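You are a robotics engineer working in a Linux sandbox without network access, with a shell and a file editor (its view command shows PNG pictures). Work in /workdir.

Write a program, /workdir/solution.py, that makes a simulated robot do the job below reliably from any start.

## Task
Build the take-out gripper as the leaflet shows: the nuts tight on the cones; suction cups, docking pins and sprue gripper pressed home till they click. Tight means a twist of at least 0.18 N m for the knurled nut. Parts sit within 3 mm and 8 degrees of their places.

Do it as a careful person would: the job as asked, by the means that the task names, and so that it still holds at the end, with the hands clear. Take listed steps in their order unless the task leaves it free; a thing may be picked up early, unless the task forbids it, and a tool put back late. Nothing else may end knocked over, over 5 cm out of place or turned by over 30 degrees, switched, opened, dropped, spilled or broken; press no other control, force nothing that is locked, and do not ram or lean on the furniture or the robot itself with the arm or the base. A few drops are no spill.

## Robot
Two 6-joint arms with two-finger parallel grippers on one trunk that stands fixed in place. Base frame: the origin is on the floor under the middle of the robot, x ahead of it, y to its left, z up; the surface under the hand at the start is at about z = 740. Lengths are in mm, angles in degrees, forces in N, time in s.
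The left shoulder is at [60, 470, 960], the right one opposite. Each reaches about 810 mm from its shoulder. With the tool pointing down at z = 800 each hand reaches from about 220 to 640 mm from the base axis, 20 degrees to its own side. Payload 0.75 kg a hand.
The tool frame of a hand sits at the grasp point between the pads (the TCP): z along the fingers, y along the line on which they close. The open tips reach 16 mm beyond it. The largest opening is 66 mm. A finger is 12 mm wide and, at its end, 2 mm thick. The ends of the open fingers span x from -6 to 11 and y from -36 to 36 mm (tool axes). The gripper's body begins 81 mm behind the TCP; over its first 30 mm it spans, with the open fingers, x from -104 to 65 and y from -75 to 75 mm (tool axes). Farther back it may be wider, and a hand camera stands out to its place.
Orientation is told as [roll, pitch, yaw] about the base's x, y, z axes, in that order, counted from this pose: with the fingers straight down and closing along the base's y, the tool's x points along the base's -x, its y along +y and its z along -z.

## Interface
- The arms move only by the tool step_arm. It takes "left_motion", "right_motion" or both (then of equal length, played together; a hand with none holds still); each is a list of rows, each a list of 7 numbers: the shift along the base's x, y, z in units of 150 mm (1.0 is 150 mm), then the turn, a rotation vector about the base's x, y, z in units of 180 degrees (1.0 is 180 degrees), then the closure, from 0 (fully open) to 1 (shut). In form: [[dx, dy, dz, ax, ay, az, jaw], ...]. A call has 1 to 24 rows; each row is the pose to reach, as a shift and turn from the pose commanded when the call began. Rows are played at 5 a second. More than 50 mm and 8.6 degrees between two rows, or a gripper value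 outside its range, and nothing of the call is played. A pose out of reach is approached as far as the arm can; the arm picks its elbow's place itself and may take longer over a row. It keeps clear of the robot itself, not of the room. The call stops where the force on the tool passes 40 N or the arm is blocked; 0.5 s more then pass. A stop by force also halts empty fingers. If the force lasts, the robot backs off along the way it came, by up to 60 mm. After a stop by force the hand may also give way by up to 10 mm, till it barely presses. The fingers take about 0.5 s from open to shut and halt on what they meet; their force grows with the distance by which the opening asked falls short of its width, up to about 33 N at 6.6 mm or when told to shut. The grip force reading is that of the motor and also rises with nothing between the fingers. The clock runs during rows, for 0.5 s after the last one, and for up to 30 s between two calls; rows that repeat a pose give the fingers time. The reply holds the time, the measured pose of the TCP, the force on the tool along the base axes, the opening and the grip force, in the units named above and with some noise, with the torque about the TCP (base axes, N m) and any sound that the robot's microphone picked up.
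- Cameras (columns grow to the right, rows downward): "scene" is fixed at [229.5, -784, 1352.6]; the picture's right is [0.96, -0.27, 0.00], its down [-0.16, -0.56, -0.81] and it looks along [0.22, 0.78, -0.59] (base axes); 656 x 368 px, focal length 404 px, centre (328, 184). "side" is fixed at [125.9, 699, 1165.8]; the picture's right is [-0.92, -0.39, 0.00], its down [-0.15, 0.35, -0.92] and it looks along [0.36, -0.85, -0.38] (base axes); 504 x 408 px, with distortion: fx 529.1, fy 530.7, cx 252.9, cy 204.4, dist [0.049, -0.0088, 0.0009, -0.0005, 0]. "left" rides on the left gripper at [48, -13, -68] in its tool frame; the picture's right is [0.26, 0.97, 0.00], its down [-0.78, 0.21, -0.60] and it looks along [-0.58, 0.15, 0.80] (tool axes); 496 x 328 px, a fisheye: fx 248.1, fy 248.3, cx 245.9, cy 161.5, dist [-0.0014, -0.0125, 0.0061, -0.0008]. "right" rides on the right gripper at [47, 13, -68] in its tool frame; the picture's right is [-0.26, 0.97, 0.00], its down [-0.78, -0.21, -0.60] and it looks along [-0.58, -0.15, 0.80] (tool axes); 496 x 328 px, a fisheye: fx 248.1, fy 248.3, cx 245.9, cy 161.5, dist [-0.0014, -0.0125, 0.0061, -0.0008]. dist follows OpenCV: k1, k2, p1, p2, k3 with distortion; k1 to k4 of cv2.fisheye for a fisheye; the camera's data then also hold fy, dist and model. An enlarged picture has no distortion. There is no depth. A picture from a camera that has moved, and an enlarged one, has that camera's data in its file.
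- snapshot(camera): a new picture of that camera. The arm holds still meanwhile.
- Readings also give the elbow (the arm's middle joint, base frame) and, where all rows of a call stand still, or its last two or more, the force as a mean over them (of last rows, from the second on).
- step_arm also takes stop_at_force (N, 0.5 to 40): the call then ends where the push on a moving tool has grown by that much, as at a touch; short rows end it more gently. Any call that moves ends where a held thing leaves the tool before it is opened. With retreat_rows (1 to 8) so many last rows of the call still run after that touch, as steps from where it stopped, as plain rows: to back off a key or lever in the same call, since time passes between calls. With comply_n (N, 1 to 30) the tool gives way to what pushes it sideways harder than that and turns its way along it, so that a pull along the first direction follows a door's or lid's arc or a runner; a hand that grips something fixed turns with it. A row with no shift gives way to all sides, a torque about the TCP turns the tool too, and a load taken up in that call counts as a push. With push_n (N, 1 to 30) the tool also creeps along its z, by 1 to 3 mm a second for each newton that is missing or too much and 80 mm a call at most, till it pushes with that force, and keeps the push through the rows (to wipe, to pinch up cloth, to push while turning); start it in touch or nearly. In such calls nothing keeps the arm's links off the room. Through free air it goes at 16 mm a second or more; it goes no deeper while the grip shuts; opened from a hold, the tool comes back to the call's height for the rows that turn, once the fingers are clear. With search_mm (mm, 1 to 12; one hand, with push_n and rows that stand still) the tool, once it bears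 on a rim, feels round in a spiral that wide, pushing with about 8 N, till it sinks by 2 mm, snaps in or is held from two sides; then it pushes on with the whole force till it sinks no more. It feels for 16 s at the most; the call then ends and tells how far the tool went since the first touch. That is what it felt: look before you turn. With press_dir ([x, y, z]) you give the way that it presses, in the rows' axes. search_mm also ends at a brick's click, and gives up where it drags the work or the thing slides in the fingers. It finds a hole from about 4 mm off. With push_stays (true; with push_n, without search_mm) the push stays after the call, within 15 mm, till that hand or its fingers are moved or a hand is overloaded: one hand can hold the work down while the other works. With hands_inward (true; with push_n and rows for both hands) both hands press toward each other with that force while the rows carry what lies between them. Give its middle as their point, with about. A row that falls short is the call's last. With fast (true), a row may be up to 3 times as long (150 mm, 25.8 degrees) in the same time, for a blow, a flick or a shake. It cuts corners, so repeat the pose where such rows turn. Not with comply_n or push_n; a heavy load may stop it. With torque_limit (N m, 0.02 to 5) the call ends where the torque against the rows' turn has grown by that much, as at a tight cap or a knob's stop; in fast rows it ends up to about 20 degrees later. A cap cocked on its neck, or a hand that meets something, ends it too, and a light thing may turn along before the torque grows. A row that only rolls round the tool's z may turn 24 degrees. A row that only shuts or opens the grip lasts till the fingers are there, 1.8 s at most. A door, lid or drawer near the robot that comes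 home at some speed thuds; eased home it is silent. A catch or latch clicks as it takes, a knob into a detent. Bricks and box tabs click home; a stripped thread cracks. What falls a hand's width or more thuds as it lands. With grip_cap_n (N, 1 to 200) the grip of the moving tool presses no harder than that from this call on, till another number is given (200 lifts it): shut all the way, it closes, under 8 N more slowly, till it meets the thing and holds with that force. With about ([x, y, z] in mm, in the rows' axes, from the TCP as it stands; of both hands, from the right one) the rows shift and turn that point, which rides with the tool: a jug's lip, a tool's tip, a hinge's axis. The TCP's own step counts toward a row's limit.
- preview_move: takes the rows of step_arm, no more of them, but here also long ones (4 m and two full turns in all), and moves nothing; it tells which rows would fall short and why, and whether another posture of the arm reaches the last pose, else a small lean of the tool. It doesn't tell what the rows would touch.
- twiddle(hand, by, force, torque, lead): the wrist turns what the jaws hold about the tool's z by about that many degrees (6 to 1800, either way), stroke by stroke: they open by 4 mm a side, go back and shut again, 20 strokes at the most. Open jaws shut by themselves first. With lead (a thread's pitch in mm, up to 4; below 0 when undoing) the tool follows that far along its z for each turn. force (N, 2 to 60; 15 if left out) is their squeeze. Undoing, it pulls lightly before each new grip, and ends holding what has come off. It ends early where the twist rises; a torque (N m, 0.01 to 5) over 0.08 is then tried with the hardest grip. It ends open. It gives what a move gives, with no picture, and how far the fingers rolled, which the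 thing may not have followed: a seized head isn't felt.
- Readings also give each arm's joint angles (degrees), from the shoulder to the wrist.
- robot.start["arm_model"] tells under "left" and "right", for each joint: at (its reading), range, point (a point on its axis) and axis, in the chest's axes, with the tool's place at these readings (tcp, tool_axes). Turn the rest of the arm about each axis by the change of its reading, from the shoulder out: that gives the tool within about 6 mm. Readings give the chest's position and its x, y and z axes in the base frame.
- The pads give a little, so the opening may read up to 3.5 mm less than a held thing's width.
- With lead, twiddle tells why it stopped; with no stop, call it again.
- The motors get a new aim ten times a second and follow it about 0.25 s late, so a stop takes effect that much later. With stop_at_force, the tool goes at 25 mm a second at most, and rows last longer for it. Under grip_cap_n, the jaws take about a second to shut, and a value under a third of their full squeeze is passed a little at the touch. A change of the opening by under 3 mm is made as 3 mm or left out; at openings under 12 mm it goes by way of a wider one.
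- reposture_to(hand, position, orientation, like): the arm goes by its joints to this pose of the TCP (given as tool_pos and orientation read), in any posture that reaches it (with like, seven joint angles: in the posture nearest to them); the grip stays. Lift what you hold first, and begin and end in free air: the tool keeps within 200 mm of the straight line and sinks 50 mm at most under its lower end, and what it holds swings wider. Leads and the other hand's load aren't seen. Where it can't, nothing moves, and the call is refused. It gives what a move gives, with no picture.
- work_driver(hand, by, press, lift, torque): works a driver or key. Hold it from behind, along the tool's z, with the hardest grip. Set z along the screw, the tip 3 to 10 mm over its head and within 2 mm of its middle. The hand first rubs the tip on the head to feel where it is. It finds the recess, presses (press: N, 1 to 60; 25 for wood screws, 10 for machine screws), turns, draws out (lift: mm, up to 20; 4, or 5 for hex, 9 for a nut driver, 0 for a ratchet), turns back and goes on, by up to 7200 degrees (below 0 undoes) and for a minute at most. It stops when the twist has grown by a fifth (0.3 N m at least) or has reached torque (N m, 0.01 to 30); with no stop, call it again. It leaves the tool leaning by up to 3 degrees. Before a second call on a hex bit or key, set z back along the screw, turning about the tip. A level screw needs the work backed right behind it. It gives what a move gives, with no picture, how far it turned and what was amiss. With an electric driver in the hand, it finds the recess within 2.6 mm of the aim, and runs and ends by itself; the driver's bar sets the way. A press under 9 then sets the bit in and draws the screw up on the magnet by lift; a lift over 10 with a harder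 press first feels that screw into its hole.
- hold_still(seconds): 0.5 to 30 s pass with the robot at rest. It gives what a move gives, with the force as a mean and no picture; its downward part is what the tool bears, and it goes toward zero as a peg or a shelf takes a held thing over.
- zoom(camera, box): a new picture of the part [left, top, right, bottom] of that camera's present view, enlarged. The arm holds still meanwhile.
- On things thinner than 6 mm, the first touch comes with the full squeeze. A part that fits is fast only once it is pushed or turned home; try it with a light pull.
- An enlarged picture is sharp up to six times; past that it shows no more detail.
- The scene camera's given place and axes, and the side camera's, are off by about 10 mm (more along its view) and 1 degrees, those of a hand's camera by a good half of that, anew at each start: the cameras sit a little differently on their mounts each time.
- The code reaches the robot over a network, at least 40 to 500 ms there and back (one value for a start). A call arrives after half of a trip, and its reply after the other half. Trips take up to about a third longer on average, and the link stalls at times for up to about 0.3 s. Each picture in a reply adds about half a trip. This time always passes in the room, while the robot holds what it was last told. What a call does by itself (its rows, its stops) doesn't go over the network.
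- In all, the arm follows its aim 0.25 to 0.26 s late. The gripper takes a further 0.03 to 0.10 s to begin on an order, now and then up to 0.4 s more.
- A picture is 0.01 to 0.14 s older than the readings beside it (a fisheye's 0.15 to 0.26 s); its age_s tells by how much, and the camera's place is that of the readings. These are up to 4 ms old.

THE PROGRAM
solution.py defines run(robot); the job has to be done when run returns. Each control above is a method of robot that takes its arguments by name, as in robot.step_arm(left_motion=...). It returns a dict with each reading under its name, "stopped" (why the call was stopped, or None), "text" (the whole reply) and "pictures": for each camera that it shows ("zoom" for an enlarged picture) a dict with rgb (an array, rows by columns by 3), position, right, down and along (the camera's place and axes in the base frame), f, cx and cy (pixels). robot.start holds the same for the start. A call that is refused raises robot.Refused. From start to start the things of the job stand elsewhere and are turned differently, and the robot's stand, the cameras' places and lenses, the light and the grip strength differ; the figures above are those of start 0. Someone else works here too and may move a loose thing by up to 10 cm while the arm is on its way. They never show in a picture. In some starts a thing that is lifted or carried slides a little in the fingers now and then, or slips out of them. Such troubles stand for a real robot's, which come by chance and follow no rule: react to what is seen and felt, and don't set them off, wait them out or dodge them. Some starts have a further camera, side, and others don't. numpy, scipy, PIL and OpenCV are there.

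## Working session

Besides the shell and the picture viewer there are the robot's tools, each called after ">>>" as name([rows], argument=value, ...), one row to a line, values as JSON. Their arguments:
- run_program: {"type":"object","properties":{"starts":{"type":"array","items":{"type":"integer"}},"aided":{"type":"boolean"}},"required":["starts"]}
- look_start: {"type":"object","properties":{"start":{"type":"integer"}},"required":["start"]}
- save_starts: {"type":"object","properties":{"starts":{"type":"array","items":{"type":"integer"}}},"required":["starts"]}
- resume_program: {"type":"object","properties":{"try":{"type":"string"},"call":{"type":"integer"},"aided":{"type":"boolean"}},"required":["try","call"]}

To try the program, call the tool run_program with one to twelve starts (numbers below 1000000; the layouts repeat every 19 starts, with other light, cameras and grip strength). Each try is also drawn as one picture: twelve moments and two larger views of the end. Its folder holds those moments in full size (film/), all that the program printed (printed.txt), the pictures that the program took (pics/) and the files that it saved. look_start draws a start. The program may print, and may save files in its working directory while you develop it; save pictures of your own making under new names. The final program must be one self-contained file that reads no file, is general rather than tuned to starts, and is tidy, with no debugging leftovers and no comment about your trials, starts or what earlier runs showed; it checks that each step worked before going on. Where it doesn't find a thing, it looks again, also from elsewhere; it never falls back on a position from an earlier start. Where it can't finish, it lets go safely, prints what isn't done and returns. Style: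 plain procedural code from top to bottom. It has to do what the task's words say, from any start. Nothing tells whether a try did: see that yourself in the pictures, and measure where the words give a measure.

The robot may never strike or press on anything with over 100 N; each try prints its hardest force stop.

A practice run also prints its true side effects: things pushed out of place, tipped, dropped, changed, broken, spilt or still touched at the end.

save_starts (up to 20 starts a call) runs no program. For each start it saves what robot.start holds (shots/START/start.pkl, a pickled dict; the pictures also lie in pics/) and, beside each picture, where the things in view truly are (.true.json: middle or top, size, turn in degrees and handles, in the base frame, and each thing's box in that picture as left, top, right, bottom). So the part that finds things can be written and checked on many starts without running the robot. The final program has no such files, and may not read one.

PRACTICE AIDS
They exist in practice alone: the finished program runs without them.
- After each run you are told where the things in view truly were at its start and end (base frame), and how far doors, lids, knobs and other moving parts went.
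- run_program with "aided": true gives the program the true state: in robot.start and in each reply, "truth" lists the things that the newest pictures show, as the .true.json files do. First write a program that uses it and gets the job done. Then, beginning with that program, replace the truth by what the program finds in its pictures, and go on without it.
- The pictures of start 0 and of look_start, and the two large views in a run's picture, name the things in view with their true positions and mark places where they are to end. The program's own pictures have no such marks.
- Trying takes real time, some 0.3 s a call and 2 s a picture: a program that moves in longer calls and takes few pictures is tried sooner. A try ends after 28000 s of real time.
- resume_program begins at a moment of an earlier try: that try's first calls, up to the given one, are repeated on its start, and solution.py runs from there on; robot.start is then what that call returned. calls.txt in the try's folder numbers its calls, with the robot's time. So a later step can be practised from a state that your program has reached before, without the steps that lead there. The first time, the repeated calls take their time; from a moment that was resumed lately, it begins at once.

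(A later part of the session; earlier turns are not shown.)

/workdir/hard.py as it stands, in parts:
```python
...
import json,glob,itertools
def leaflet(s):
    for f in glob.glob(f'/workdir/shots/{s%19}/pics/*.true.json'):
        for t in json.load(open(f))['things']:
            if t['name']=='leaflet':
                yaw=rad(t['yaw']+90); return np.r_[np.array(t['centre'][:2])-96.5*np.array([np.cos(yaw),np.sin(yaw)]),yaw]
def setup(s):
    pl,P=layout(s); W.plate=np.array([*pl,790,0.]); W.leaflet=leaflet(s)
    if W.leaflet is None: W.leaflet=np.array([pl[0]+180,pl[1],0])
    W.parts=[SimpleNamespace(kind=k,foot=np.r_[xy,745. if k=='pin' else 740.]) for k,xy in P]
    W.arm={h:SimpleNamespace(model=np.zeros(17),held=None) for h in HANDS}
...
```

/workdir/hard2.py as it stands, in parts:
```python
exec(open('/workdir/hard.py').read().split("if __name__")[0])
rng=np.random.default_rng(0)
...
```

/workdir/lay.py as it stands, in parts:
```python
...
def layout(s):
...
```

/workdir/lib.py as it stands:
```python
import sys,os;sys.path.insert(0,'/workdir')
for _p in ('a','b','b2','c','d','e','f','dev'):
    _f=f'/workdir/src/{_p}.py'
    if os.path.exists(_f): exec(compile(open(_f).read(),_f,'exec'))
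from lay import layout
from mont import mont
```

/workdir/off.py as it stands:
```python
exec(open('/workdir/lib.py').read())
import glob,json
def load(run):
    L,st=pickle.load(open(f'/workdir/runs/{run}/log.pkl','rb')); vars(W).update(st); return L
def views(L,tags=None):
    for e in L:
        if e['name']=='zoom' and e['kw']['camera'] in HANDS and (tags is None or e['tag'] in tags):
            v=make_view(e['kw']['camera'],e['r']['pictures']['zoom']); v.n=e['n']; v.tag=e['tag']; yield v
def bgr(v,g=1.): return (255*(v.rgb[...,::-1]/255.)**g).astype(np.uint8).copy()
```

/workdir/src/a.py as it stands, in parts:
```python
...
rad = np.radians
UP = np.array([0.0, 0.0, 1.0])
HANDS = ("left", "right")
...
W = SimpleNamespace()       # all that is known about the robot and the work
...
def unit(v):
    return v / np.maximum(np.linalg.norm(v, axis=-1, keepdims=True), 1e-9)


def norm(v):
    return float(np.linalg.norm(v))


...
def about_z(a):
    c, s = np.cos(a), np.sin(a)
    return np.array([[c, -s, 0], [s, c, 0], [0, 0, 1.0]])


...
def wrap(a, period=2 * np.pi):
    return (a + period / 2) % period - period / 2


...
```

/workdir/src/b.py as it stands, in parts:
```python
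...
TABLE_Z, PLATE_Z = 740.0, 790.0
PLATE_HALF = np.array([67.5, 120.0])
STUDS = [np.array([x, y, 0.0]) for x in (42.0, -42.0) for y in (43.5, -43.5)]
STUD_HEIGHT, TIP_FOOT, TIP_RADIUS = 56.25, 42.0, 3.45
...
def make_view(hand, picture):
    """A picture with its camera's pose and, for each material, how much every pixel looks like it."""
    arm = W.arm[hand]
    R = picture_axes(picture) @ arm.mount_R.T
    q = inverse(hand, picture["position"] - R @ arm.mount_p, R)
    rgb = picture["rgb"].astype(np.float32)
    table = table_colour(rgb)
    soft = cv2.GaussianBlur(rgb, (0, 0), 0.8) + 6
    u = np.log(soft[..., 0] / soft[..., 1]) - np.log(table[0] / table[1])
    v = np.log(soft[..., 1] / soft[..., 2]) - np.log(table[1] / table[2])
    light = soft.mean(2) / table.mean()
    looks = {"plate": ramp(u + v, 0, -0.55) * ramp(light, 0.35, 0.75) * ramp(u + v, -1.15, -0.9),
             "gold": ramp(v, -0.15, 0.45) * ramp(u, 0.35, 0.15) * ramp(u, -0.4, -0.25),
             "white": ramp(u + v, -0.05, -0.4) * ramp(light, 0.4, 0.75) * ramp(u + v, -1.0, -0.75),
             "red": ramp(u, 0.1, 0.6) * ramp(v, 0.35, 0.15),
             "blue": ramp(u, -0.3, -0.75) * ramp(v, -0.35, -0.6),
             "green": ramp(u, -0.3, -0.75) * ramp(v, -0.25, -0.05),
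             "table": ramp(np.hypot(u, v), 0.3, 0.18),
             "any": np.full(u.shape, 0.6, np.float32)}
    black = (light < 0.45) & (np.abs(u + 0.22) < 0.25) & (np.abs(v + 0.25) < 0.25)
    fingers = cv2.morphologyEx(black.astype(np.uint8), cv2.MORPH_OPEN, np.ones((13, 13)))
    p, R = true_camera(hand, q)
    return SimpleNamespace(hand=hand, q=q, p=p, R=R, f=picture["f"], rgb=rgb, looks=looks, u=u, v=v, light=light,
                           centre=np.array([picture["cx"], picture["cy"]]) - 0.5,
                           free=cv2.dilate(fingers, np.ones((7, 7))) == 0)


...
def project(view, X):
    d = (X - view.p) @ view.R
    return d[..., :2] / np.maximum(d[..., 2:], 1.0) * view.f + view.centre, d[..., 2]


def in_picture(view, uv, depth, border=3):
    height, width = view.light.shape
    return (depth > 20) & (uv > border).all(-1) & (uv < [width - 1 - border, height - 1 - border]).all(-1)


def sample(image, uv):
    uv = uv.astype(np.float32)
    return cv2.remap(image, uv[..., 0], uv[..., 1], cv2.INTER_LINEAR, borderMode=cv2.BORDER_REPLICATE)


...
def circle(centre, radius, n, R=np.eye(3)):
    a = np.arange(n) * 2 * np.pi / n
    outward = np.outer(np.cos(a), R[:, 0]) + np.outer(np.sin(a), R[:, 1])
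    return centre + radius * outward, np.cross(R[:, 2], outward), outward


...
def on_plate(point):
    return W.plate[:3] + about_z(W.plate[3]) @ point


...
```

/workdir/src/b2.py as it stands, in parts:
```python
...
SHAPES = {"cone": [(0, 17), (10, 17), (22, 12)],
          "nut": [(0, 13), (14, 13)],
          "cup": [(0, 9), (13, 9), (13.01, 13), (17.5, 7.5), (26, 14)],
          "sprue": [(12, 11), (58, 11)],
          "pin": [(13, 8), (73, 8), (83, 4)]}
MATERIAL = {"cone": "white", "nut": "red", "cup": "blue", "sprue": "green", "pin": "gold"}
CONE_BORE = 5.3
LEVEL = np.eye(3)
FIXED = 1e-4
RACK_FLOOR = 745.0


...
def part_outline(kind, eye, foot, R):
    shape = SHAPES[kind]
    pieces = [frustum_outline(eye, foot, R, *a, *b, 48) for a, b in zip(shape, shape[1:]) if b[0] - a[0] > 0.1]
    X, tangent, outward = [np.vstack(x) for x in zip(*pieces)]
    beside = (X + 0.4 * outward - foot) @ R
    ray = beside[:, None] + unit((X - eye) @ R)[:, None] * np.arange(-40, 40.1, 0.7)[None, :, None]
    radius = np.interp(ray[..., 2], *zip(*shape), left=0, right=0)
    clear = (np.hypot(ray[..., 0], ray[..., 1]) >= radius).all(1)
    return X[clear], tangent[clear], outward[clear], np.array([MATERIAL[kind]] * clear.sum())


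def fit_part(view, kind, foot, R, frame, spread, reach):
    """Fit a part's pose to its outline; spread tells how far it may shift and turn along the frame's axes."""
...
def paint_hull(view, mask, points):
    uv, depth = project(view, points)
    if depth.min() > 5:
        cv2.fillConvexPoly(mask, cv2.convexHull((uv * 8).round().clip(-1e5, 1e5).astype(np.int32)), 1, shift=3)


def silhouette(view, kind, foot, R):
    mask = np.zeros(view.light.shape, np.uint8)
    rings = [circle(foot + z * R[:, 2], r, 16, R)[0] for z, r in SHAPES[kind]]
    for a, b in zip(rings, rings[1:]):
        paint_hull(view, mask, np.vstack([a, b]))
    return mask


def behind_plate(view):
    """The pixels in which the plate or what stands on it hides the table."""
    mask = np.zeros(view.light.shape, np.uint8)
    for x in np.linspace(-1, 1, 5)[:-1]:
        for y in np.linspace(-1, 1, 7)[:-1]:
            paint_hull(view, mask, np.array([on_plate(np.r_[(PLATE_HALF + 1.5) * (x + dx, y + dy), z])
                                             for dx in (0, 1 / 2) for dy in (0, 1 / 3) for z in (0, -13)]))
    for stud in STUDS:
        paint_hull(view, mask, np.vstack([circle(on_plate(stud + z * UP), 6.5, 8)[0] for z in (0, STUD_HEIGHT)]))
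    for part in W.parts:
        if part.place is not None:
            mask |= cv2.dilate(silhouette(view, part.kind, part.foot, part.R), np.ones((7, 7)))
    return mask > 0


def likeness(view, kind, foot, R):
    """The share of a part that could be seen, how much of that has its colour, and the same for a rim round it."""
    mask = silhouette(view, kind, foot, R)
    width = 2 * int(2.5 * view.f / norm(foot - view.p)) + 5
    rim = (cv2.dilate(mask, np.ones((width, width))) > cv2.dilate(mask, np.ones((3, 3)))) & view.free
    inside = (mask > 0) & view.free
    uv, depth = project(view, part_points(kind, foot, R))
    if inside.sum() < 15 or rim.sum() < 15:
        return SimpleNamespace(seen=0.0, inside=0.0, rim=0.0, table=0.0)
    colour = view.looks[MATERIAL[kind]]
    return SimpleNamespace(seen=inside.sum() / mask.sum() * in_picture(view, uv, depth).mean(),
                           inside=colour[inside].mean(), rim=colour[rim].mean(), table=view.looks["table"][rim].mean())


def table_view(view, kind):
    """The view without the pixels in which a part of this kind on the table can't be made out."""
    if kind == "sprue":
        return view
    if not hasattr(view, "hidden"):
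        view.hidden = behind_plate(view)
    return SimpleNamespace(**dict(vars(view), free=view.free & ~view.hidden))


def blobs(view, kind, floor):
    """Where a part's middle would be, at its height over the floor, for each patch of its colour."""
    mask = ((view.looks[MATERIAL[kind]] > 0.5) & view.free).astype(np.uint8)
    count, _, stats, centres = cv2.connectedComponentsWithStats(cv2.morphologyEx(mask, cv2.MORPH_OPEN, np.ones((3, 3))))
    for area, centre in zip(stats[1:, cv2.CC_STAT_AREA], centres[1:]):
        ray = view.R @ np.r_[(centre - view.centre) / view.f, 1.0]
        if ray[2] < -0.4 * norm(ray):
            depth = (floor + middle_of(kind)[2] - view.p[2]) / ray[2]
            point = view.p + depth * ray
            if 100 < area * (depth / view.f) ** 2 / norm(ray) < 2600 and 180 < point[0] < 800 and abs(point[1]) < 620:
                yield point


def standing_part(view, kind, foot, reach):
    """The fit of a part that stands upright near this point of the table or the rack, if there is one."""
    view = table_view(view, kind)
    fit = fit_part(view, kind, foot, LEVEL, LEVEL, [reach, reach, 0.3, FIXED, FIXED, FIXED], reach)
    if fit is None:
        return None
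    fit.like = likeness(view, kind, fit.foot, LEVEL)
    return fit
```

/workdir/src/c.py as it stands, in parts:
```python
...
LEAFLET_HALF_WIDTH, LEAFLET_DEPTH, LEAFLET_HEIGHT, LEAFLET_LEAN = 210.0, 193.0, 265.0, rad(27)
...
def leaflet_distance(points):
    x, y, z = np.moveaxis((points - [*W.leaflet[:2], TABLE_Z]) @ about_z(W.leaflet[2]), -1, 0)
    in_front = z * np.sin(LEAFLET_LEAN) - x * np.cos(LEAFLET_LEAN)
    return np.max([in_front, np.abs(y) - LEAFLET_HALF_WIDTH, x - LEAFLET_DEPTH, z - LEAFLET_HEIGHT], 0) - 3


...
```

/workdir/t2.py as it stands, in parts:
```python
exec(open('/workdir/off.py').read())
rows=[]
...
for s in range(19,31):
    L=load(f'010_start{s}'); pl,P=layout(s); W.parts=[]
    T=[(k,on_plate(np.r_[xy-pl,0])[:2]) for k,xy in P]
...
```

View /workdir/v/a.png

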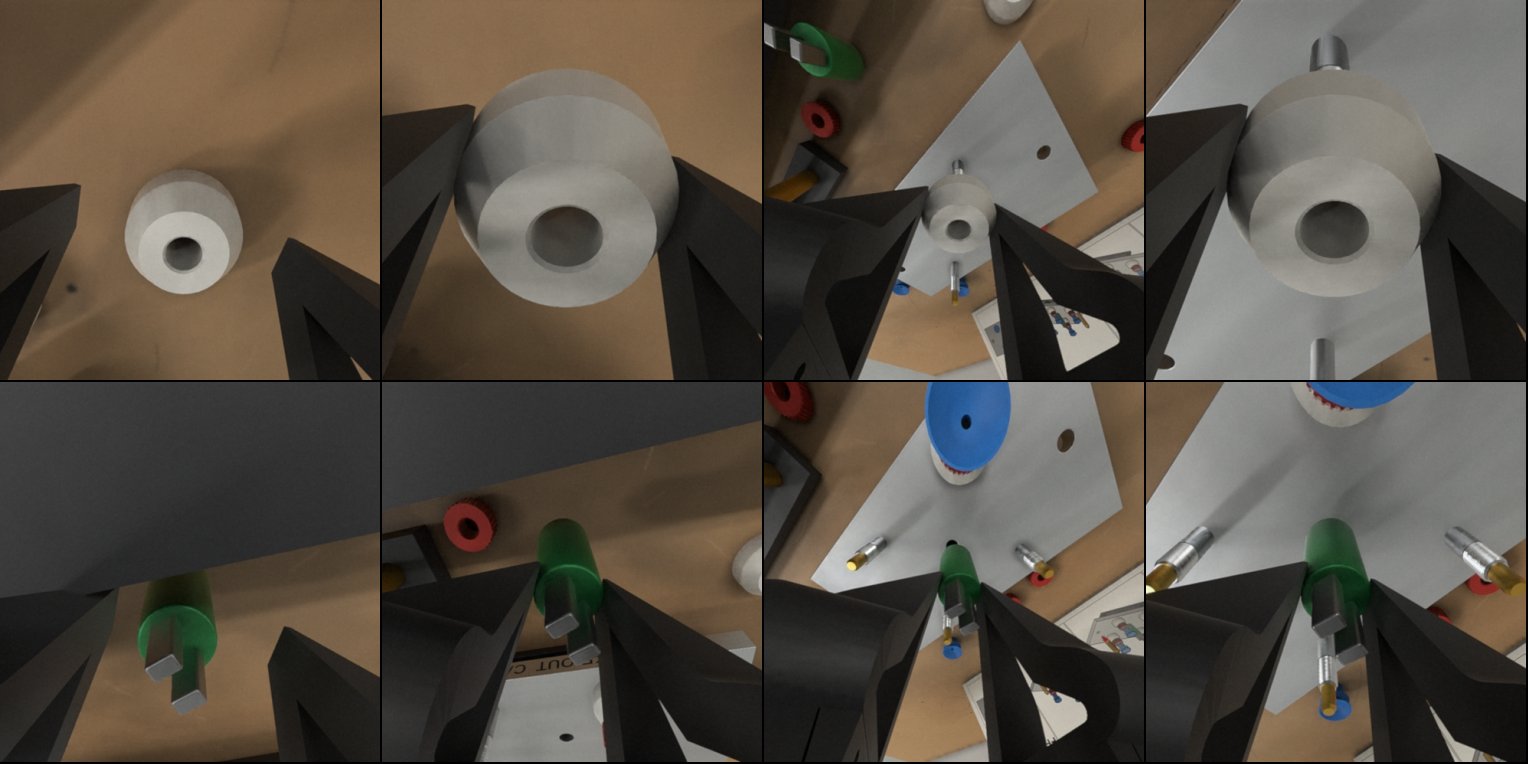

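```bash
cd /workdir && grep -v "^ *\[" runs/008_start10/printed.txt | sed -e 's/  */ /g' -e 's/T \[[^]]*\]//' | cut -c1-150 | sed -n '14,62p'; echo; sed -e 's/  */ /g' runs/007_start10/printed.txt | cut -c1-170 | sed -n '1,14p'; sed -e 's/  */ /g' runs/008_start10/printed.txt | cut -c1-170 | sed -n '1,13p'
```

```text
36 -138.8 [0.26, -0.09, 0.51] 23.4 None
 inhand [ 0.66 -0.46 18.39] -> [ 0.04 0.25 18.14] axis [0.05 0.32] -> [0.1 0.18] share 0.08 [1.18 0.06 0.91] [0.75 2.99 1. ]
([313.0, 34.0, 819.0], 121.0, 0)
 154 open [322.53 31.01 827.48] err [-2.99 4.55 -3.49] F [ 3.04 -5.11 -1.49]  gap 38.5 0.1 
 155 up [319.31 34.29 876.94] err None F [ 0.29 -0.53 -2.32]  gap 38.5 0.0 
checkpoint nut after call 155
 159 hover [ 347.05 -263.19 787.61] err [-4.95 -2.19 -6.39] F [-2.59 -1.38 0.7 ]  gap 42.0 0.0 
 fit (array([ 4.43, -4.19, 0.71]), np.float64(0.65))
 clear [20.71]
 161 over [ 356.32 -265.62 786.32] err [-0.11 -0.43 -0.39] F [-3.4 -0.8 1.2]  gap 42.0 0.1 
 162 down [ 356.39 -266.33 769.89] err [-0.04 -1.14 -0.83] F [ 2.1 -0.6 1.6]  gap 42.0 0.1 
 163 settled [ 357.32 -264.54 766.18] err [ 0.88 0.66 -0.53] F [-1.8 -2.7 2.4]  gap 42.0 0.0 
 164 shut [ 358.29 -262.6 765.78] err [ 1.86 2.6 -0.93] F [-0.79 -0.41 0.86]  gap 21.3 33.2 
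 165 lifted [ 358.19 -263.09 811.81] err None F [-0.04 -0.54 -3.07]  gap 21.3 32.6 
 inhand [ 3.22 0. 25.04] -> [ 1.43 -0.31 23.23] axis [-0.47 0.19] -> [ 0.12 -0.52] share 0.31 [0.13 0.06 0.22] [0.36 0.46 1. ]
 plate True 143 [-0.25 0.52 -0.09]
 169 above [321.53 29.2 876.32] err [ 3.22 -0.37 -0.16] F [-0.7 -0.7 1.3]  gap 21.3 32.5 
 170 close [321.22 28.39 871.11] err [ 2.91 -1.18 -1.37] F [0.4 2.1 1.5]  gap 21.3 32.9 
 173 aimed [318.59 29.43 868.74] err [ 0.28 -0.14 -3.74] F [1. 1.1 5.6]  gap 21.3 32.4 
 inhand [ 1.43 -0.31 23.23] -> [ 1.63 -0.12 23.06] axis [ 0.12 -0.52] -> [-0.13 -1.09] share 0.35 [0.13 0.04 0.21] [0.27 0.45 1. ]
checkpoint cup_over after call 174
 175 down 54.25 [318.41 29.39 868.56] err [ 0.1 -0.17 1.07] F [ 0.1 -0.1 4.1]  gap 21.3 33.0 
 176 down 50.25 [318.68 29.6 867.99] err [0.38 0.03 4.5 ] F [-0.1 -1.9 7.8]  gap 21.3 32.6 
 177 down 46.25 [318.68 29.51 867.41] err [ 0.38 -0.06 7.93] F [ 0.2 -0.4 11.6]  gap 21.3 33.7 
 178 down 42.25 [318.96 29.71 861.39] err [0.66 0.14 5.91] F [-0.6 -4.1 6.2]  gap 25.5 33.1 
 179 down 38.25 [319.05 29.52 860.64] err [ 0.74 -0.05 9.15] F [ 0.4 -1.7 14. ]  gap 25.5 33.8 
 180 down 34.25 [319.05 29.62 860.64] err [ 0.74 0.05 13.15] F [-3.7 -8.2 14.4]  gap 25.5 33.1 
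 181 down 30.25 [318.95 29.2 859.91] err [ 0.64 -0.36 16.43] F [-2.3 -6.5 18.6]  gap 25.5 32.9 
 182 down 24.25 [319.12 29.12 859.68] err [ 0.81 -0.45 22.2 ] F [ -3.5 -10.7 22.9]  gap 25.5 33.0 
 183 down 18.25 [319.3 29.04 859.54] err [ 1. -0.53 28.05] F [ -5.8 -13.7 27.1]  gap 25.5 33.1 
 inhand [ 1.43 -0.31 23.23] -> [ 2.79 0.86 21.38] axis [ 0.12 -0.52] -> [0.33 1.39] share 0.7 [0.05 0.03 0.08] [0.15 0.15 1. ]
([313.0, 34.0, 849.0], -169.0, 2)
 185 down 46.783509230735035 [319.07 28.76 859.52] err [ 0.76 -0.8 -0.5 ] F [-2.4 -9. -0.6]  gap 25.5 32.6 
 186 open [316.92 30.94 859.51] err [-2.15 2.17 -0.01] F [-2.32 -5.4 0.02]  gap 40.2 0.0 
 187 up [316.67 30.82 928.52] err None F [-3.61 -7.25 -1.35]  gap 40.2 0.1 
([313.0, 34.0, 849.0], -169.0, 0)
 189 hover [ 222.36 -147.7 862.36] err [2.36 2.3 4.36] F [ 1.57 3.18 -1.32]  gap 30.4 0.0 
 fit (array([ 4.77, -5.78, -0.34]), np.float64(0.66))
 clear [24.65]
 191 over [ 223.82 -155.19 850.63] err [-0.95 0.59 0.97] F [0.6 1.3 2.7]  gap 30.4 0.0 
 192 down [ 223.77 -154.38 803.84] err [-1. 1.39 -0.82] F [-0.4 0.8 1.3]  gap 30.4 0.0 
 194 settled [ 225.3 -155.51 800.63] err [ 0.53 0.26 -0.04] F [ 0.3 0.2 -2.6]  gap 30.4 0.1 
 195 shut [ 225.25 -154.79 801.45] err [0.48 0.99 0.79] F [ 1.19 0.37 -0.64]  gap 15.0 33.4 
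 196 lifted [ 224.04 -155.93 845.78] err None F [-0.46 -0.05 -3.98]  gap 15.0 33.1 
 inhand [ 1.26 0. 54.79] -> [ 0.8 1.16 55.51] axis [-0.17 -0.32] -> [-0.01 -0.18] share 0.68 [0.14 0.03 0.2 ] [0.06 0.17 1. ]
 plate True 141 [ 0.34 -0.76 0.17]
 200 above [ 360.39 -114.16 854.8 ] err [-1.26 1.37 2.36] F [ 0.7 -0.3 0.5]  gap 15.0 32.9 
 201 close [ 361.12 -115.48 848.55] err [-0.52 0.05 0.11] F [0. 0.3 0. ]  gap 15.0 32.2 
 203 aimed [ 361.5 -115.9 847.33] err [-0.14 -0.37 -1.11] F [-0.3 0.7 0.2]  gap 15.0 33.3 

 70 down 31 [318.75 27.76 839.29] err [-0.13 0. -0.08] F [-0.7 5.1 2.2] T [0.09, 0.05, 0.07] gap 25.9 32.6 
[-42.14 43.47 30.92]
 71 down 28 [318.87 27.91 839.27] err [-0. 0.16 2.9 ] F [ 2. -2.4 10.9] T [0.08, 0.26, 0.1] gap 25.9 33.0 
[-41.96 43.59 30.9 ]
 72 down 25 [318.87 27.75 839.24] err [-0. -0. 5.87] F [-3.9 8.4 9.1] T [-0.02, 0.19, 0.09] gap 25.9 33.2 
[-41.91 43.42 30.87]
 inhand [ 0.66 -0.46 18.39] -> [ 0.58 -0.35 18.82] axis [0.05 0.32] -> [-0.87 0.11] share 0.55 [0.07 0.03 0.08] [0.31 0.81 1. ]
([313.0, 33.0, 828.0], 138.0, 0)
 74 turned [317.91 28.26 839.2 ] err None F [-2.6 5.3 0. ] T [-0.14, -0.1, 0.06] gap 25.9 33.1 
[-42.68 44.35 30.83]
 inhand [ 0.66 -0.46 18.39] -> [ 0.65 -0.43 19.09] axis [0.05 0.32] -> [-1.99 0.28] share 0.53 [0.06 0.03 0.08] [0.5 0.84 1. ]
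([313.0, 33.0, 827.0], 18.0, 0)
 76 open [317.74 28.05 839.14] err None F [-1.77 2.21 0.6 ] T [0.06, 0.02, 0.04] gap 35.7 0.1 
 nut at [-0.01 0.7 30.53] 0.65 ([313.0, 33.0, 827.0], 18.0, 0)
0 -105.7 [-0.23, 0.03, -0.14] 24.8 None
1 -105.7 [-0.09, -0.15, 0.17] 24.8 None
2 -106.5 [-0.07, -0.16, 0.37] 24.8 None
3 -106.8 [-0.25, -0.06, 0.36] 24.8 None
4 -108.1 [-0.27, -0.17, 0.42] 24.8 None
5 -108.9 [-0.2, 0.0, 0.4] 24.8 None
6 -110.3 [0.01, -0.04, 0.33] 24.8 None
8 -112.2 [-0.02, 0.01, 0.33] 24.8 None
10 -113.7 [0.04, -0.07, 0.35] 25.2 None
12 -115.3 [-0.25, 0.08, 0.34] 25.2 None
16 -120.0 [0.07, 0.1, 0.25] 24.8 None
20 -122.8 [0.04, 0.02, 0.59] 24.8 None
28 -131.4 [0.13, 0.06, 0.32] 23.8 None
```

```bash
cd /workdir && mkdir -p old/src_v2 && cp src/*.py old/src_v2/ && python3 - <<'E'
import re
s=open('src/b2.py').read()
s=s.replace('''CONE_BORE = 5.3
LEVEL = np.eye(3)
FIXED = 1e-4
RACK_FLOOR = 745.0
''','''INNER_RIMS = {"cone": (5.2, 12.0)}
TABLE_AROUND = {"cone": 0.7, "nut": 0.7, "cup": 0.55, "sprue": 0.5, "pin": 0.0}
JAW_TOP, JAW_OFFSET, JAW_HALF = 81.0, 7.0, np.array([4.0, 2.5])
LEVEL = np.eye(3)
FIXED = 1e-4
RACK_FLOOR = 745.0
''')
s=s.replace('''    return X[clear], tangent[clear], outward[clear], np.array([MATERIAL[kind]] * clear.sum())
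''','''    pieces = [(X[clear], tangent[clear], outward[clear], [MATERIAL[kind]] * clear.sum())]
    top = foot + shape[-1][0] * R[:, 2]
    if norm(eye - top) < 130 and unit(eye - top) @ R[:, 2] > 0.3:
        pieces += [(*circle(top, radius, 24, R), ["any"] * 24) for radius in INNER_RIMS.get(kind, ())]
    return [np.concatenate(x) for x in zip(*pieces)]
''')
i=s.index('def behind_plate(view):'); j=s.index('def likeness')
s=s[:i]+'''def without(view, mask):
    return SimpleNamespace(**dict(vars(view), free=view.free & ~mask))


def raised_parts(view):
    """The pixels of the parts that are mounted or in a hand."""
    mask = np.zeros(view.light.shape, np.uint8)
    for part in W.parts:
        if not is_loose(part):
            mask |= silhouette(view, part.kind, part.foot, part.R)
    return cv2.dilate(mask, np.ones((7, 7))) > 0


def behind_plate(view):
    """The pixels in which the plate, or something raised, hides the table."""
    if view.hidden is None:
        mask = np.zeros(view.light.shape, np.uint8)
        for x in np.linspace(-1, 1, 5)[:-1]:
            for y in np.linspace(-1, 1, 7)[:-1]:
                paint_hull(view, mask, np.array([on_plate(np.r_[(PLATE_HALF + 1.5) * (x + dx, y + dy), z])
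                                                 for dx in (0, 1 / 2) for dy in (0, 1 / 3) for z in (0, -13)]))
        for stud in STUDS:
            paint_hull(view, mask, np.vstack([circle(on_plate(stud + z * UP), 6.5, 8)[0] for z in (0, STUD_HEIGHT)]))
        view.hidden = (mask > 0) | raised_parts(view)
    return view.hidden


'''+s[j:]
s=s.replace('''        return SimpleNamespace(seen=0.0, inside=0.0, rim=0.0, table=0.0)
    colour = view.looks[MATERIAL[kind]]
''','''        return SimpleNamespace(seen=0.0, inside=0.0, rim=0.0, table=0.0, bare=0.0)
    colour, table = view.looks[MATERIAL[kind]], view.looks["table"]
''').replace('''inside=colour[inside].mean(), rim=colour[rim].mean(), table=view.looks["table"][rim].mean())''',
'''inside=colour[inside].mean(), rim=colour[rim].mean(),
                           table=table[rim].mean(), bare=table[inside].mean())''')
i=s.index('def table_view'); j=s.index('def blobs')
s=s[:i]+'''def table_view(view, kind):
    """The view without the pixels in which a loose part of this kind can't be made out."""
    return without(view, raised_parts(view) if kind == "sprue" else behind_plate(view))


'''+s[j:]
i=s.index('def standing_part')
s=s[:i]+'''def standing_part(view, kind, foot, reach):
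    """The fit of a part that stands upright near this point, if there is one."""
    best = None
    for _ in range(3):
        fit = fit_part(view, kind, foot, LEVEL, LEVEL, [reach, reach, 0.3, FIXED, FIXED, FIXED], reach)
        if fit is None:
            break
        fit.like = likeness(view, kind, fit.foot, LEVEL)
        fit.quality = fit.share * fit.like.inside * min(fit.scale, 2.0)
        best = fit if best is None or fit.quality > best.quality else best
        if norm(fit.foot - foot) < reach / 3:
            break
        foot = np.r_[fit.foot[:2], foot[2]]
    if best and best.share > 0.3 and best.like.seen > 0.45 and best.like.inside > 0.5 and best.like.rim < 0.3:
        return best
    return None


def is_loose(part):
    return part.place is None and not any(W.arm[hand].held is part for hand in HANDS)


def loose_parts(kind):
    return [part for part in W.parts if part.kind == kind and is_loose(part)]


def forget(part):
    W.parts[:] = [other for other in W.parts if other is not part]


def missing(kind):
    """How many parts of a kind are not accounted for."""
    return sum(place.kind == kind for place in W.places) - sum(part.kind == kind for part in W.parts)


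def notice(view):
    """Bring the list of loose parts up to date with a picture."""
    for kind in SHAPES:
        if not loose_parts(kind) and missing(kind) <= 0:
            continue
        open_view, floor = table_view(view, kind), RACK_FLOOR if kind == "pin" else TABLE_Z
        for part in loose_parts(kind):
            like = likeness(open_view, kind, part.foot, part.R)
            if like.seen > 0.7 and like.inside < 0.1 and like.bare > 0.75:
                forget(part)
        for point in blobs(open_view, kind, floor):
            fit = standing_part(open_view, kind, np.r_[point[:2], floor], 12)
            if fit is None or fit.like.table < TABLE_AROUND[kind] or leaflet_distance(fit.foot) < 5:
                continue
            fit.foot[2] = floor
            known = [part for part in loose_parts(kind) if norm(part.foot - fit.foot) < (35 if kind == "sprue" else 25)]
            if not known:
                W.parts.append(SimpleNamespace(kind=kind, foot=fit.foot, R=LEVEL, place=None, quality=fit.quality))
            elif fit.quality > min(known[0].quality, 0.7):
                known[0].foot, known[0].quality = fit.foot, fit.quality


def jaw_turn(view, foot):
    """By how much the upright sprue gripper is turned, and how clearly the tops of its jaws were seen."""
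    side = np.linspace(-0.7, 0.7, 4)
    rim = np.array([(s, sign) for s in side for sign in (1, -1)] + [(sign, s) for s in side for sign in (1, -1)])
    outward = np.where(np.abs(rim) == 1, rim, 0)
    grey = cv2.GaussianBlur(np.log(view.light) * 0.5 + view.looks["white"], (0, 0), 0.7)
    shifts = np.array([(x, y, 0.0) for x in np.arange(-2.5, 2.6, 0.5) for y in np.arange(-2.5, 2.6, 0.5)])
    scores, turns = [], rad(np.arange(-90, 90, 1.5))
    for angle in turns:
        sides = []
        for step in (-0.6, 0.6):
            flat = np.vstack([rim * JAW_HALF + step * outward + (0, y) for y in (JAW_OFFSET, -JAW_OFFSET)])
            X = foot + np.column_stack([flat, np.full(len(flat), JAW_TOP)]) @ about_z(angle).T
            sides.append(sample(grey, project(view, X + shifts[:, None])[0]))
        scores.append(np.tanh((sides[0] - sides[1]) / 0.2).mean(1).max())
    return turns[np.argmax(scores)], max(scores)


def find_leaflet(views):
    """Place the leaflet's front edge on the border of the bare table behind the plate."""
    def ground(xs, ys):
        gx, gy = np.meshgrid(np.arange(*xs, 3.0), np.arange(*ys, 3.0), indexing="ij")
        return np.stack([gx, gy, 0 * gx], -1)

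    area = ground((40, 380), (-420, 420)) + [*W.plate[:2], TABLE_Z]
    bare = np.full(area.shape[:2], -2.0, np.float32)
    for view in views:
        uv, depth = project(view, area)
        seen = in_picture(view, uv, depth) & (sample((view.free & ~behind_plate(view)).astype(np.float32), uv) > 0.9)
        bare[seen] = np.maximum(bare, 2 * sample(cv2.blur(view.looks["table"], (5, 5)), uv) - 1)[seen]
    bare[bare < -1] = 0
    patch, guesses = ground((-75, 120), (-270, 270)), []
    for yaw in rad(np.arange(-14, 14.1, 1)):
        x, y, _ = np.moveaxis(patch @ about_z(yaw), -1, 0)
        outside = np.maximum(-x, np.abs(y) - LEAFLET_HALF_WIDTH)
        shape = np.sign(outside) * (np.abs(outside) < 24) * (x < 70)
        score = cv2.matchTemplate(bare, shape.astype(np.float32), cv2.TM_CCORR)
        i, j = np.unravel_index(score.argmax(), score.shape)
        guesses.append((score[i, j], *(area[i, j] - patch[0, 0])[:2], yaw))
    W.leaflet = np.array(max(guesses)[1:])
'''
open('src/b2.py','w').write(s)
s=open('src/b.py').read()
s=s.replace('''    return SimpleNamespace(hand=hand, q=q, p=p, R=R, f=picture["f"], rgb=rgb, looks=looks, u=u, v=v, light=light,
                           centre=np.array([picture["cx"], picture["cy"]]) - 0.5,
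''','''    return SimpleNamespace(hand=hand, q=q, p=p, R=R, f=picture["f"], rgb=rgb, looks=looks, light=light, hidden=None,
                           centre=np.array([picture["cx"], picture["cy"]]) - 0.5, picture=picture,
''')
open('src/b.py','w').write(s)
E
cat > t4.py <<'E'
exec(open('/workdir/off.py').read())
src=open('/workdir/hard.py').read(); exec(src[src.index('def leaflet'):src.index('def setup')])
def true_yaw(s):
    for f in glob.glob(f'/workdir/shots/{s%19}/pics/*.true.json'):
        for t in json.load(open(f))['things']:
            if t['name']=='sprue gripper': return t['yaw']
for s in range(19,31):
    L=load(f'010_start{s}'); pl,P=layout(s); W.parts=[]
    W.places=[SimpleNamespace(kind=k) for k,_ in P]
    T=[(k,on_plate(np.r_[xy-pl,0])[:2]) for k,xy in P]
    V=list(views(L)); t0=time.time(); find_leaflet(V); t1=time.time()
    lf=leaflet(s); err=None if lf is None else np.r_[W.leaflet[:2]-on_plate(np.r_[lf[:2]-pl,0])[:2],np.degrees(W.leaflet[2]-lf[2]-W.plate[3])].round(1)
    for v in V: notice(v)
    d=[min(norm(xy-p.foot[:2]) for k,xy in T if k==p.kind) for p in W.parts]
    sp=loose_parts('sprue')[0]; Y=[]
    for v in V:
        f=standing_part(table_view(v,'sprue'),'sprue',sp.foot,5)
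        if f and f.scale>.9: a,c=jaw_turn(v,f.foot); Y.append((round(f.scale,1),round(float(np.degrees(wrap(a-rad(true_yaw(s))-W.plate[3],np.pi)))),round(float(c),2)))
    print(s,'leaflet err',err,'parts',len(W.parts),'miss',[k for k in SHAPES if missing(k)>0],'err',np.sort(d)[-4:].round(1),'t %.1f %.1f'%(t1-t0,time.time()-t1),Y)
E
python3 t4.py 2>&1 | sed 's/np.float64//g'
```

```text
19 leaflet err [ 6.5  0.3 -0.3] parts 15 miss [] err [1.8 2.1 2.1 2.8] t 0.6 11.9 [(1.0, 84, 0.71), (1.0, -87, 0.54), (0.9, 90, 0.84), (1.1, 85, 0.61)]
20 leaflet err None parts 15 miss [] err [1.6 1.7 2.2 3. ] t 0.6 10.1 []
21 leaflet err [ 6.1 -0.8  1.3] parts 15 miss [] err [1.5 1.6 1.8 1.9] t 0.6 10.3 []
22 leaflet err None parts 15 miss [] err [1.  1.1 1.4 2.5] t 0.6 11.2 []
23 leaflet err None parts 15 miss [] err [1.3 1.4 1.5 2. ] t 0.6 10.7 [(0.9, -89, 0.76)]
24 leaflet err None parts 15 miss [] err [2.8 3.1 5.8 6.3] t 0.6 10.6 []
25 leaflet err [ 9.1  1.4 -0. ] parts 15 miss [] err [1.7 2.  2.  2.1] t 0.7 9.1 [(0.9, 89, 0.78)]
26 leaflet err None parts 13 miss ['cone', 'cup'] err [2.3 3.  3.  4.2] t 0.6 11.9 [(1.1, -77, 0.6), (0.9, 76, 0.62)]
27 leaflet err None parts 15 miss [] err [1.8 2.3 2.6 4.1] t 0.8 14.8 [(1.1, -86, 0.65), (1.1, -77, 0.15), (1.4, -89, 0.47), (1.4, -68, 0.61), (0.9, 46, 0.41), (1.0, -84, 0.82), (1.5, 46, 0.3), (1.4, -87, 0.57)]
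28 leaflet err None parts 15 miss [] err [2.3 2.3 2.7 2.8] t 0.5 11.0 []
29 leaflet err [ 7.6  2.1 -0.1] parts 15 miss [] err [2.2 2.2 2.2 2.4] t 0.6 9.0 [(0.9, -89, 0.68), (1.0, 79, 0.7), (0.9, 89, 0.72)]
30 leaflet err None parts 15 miss [] err [1.1 1.4 1.5 1.5] t 0.6 11.5 []
```

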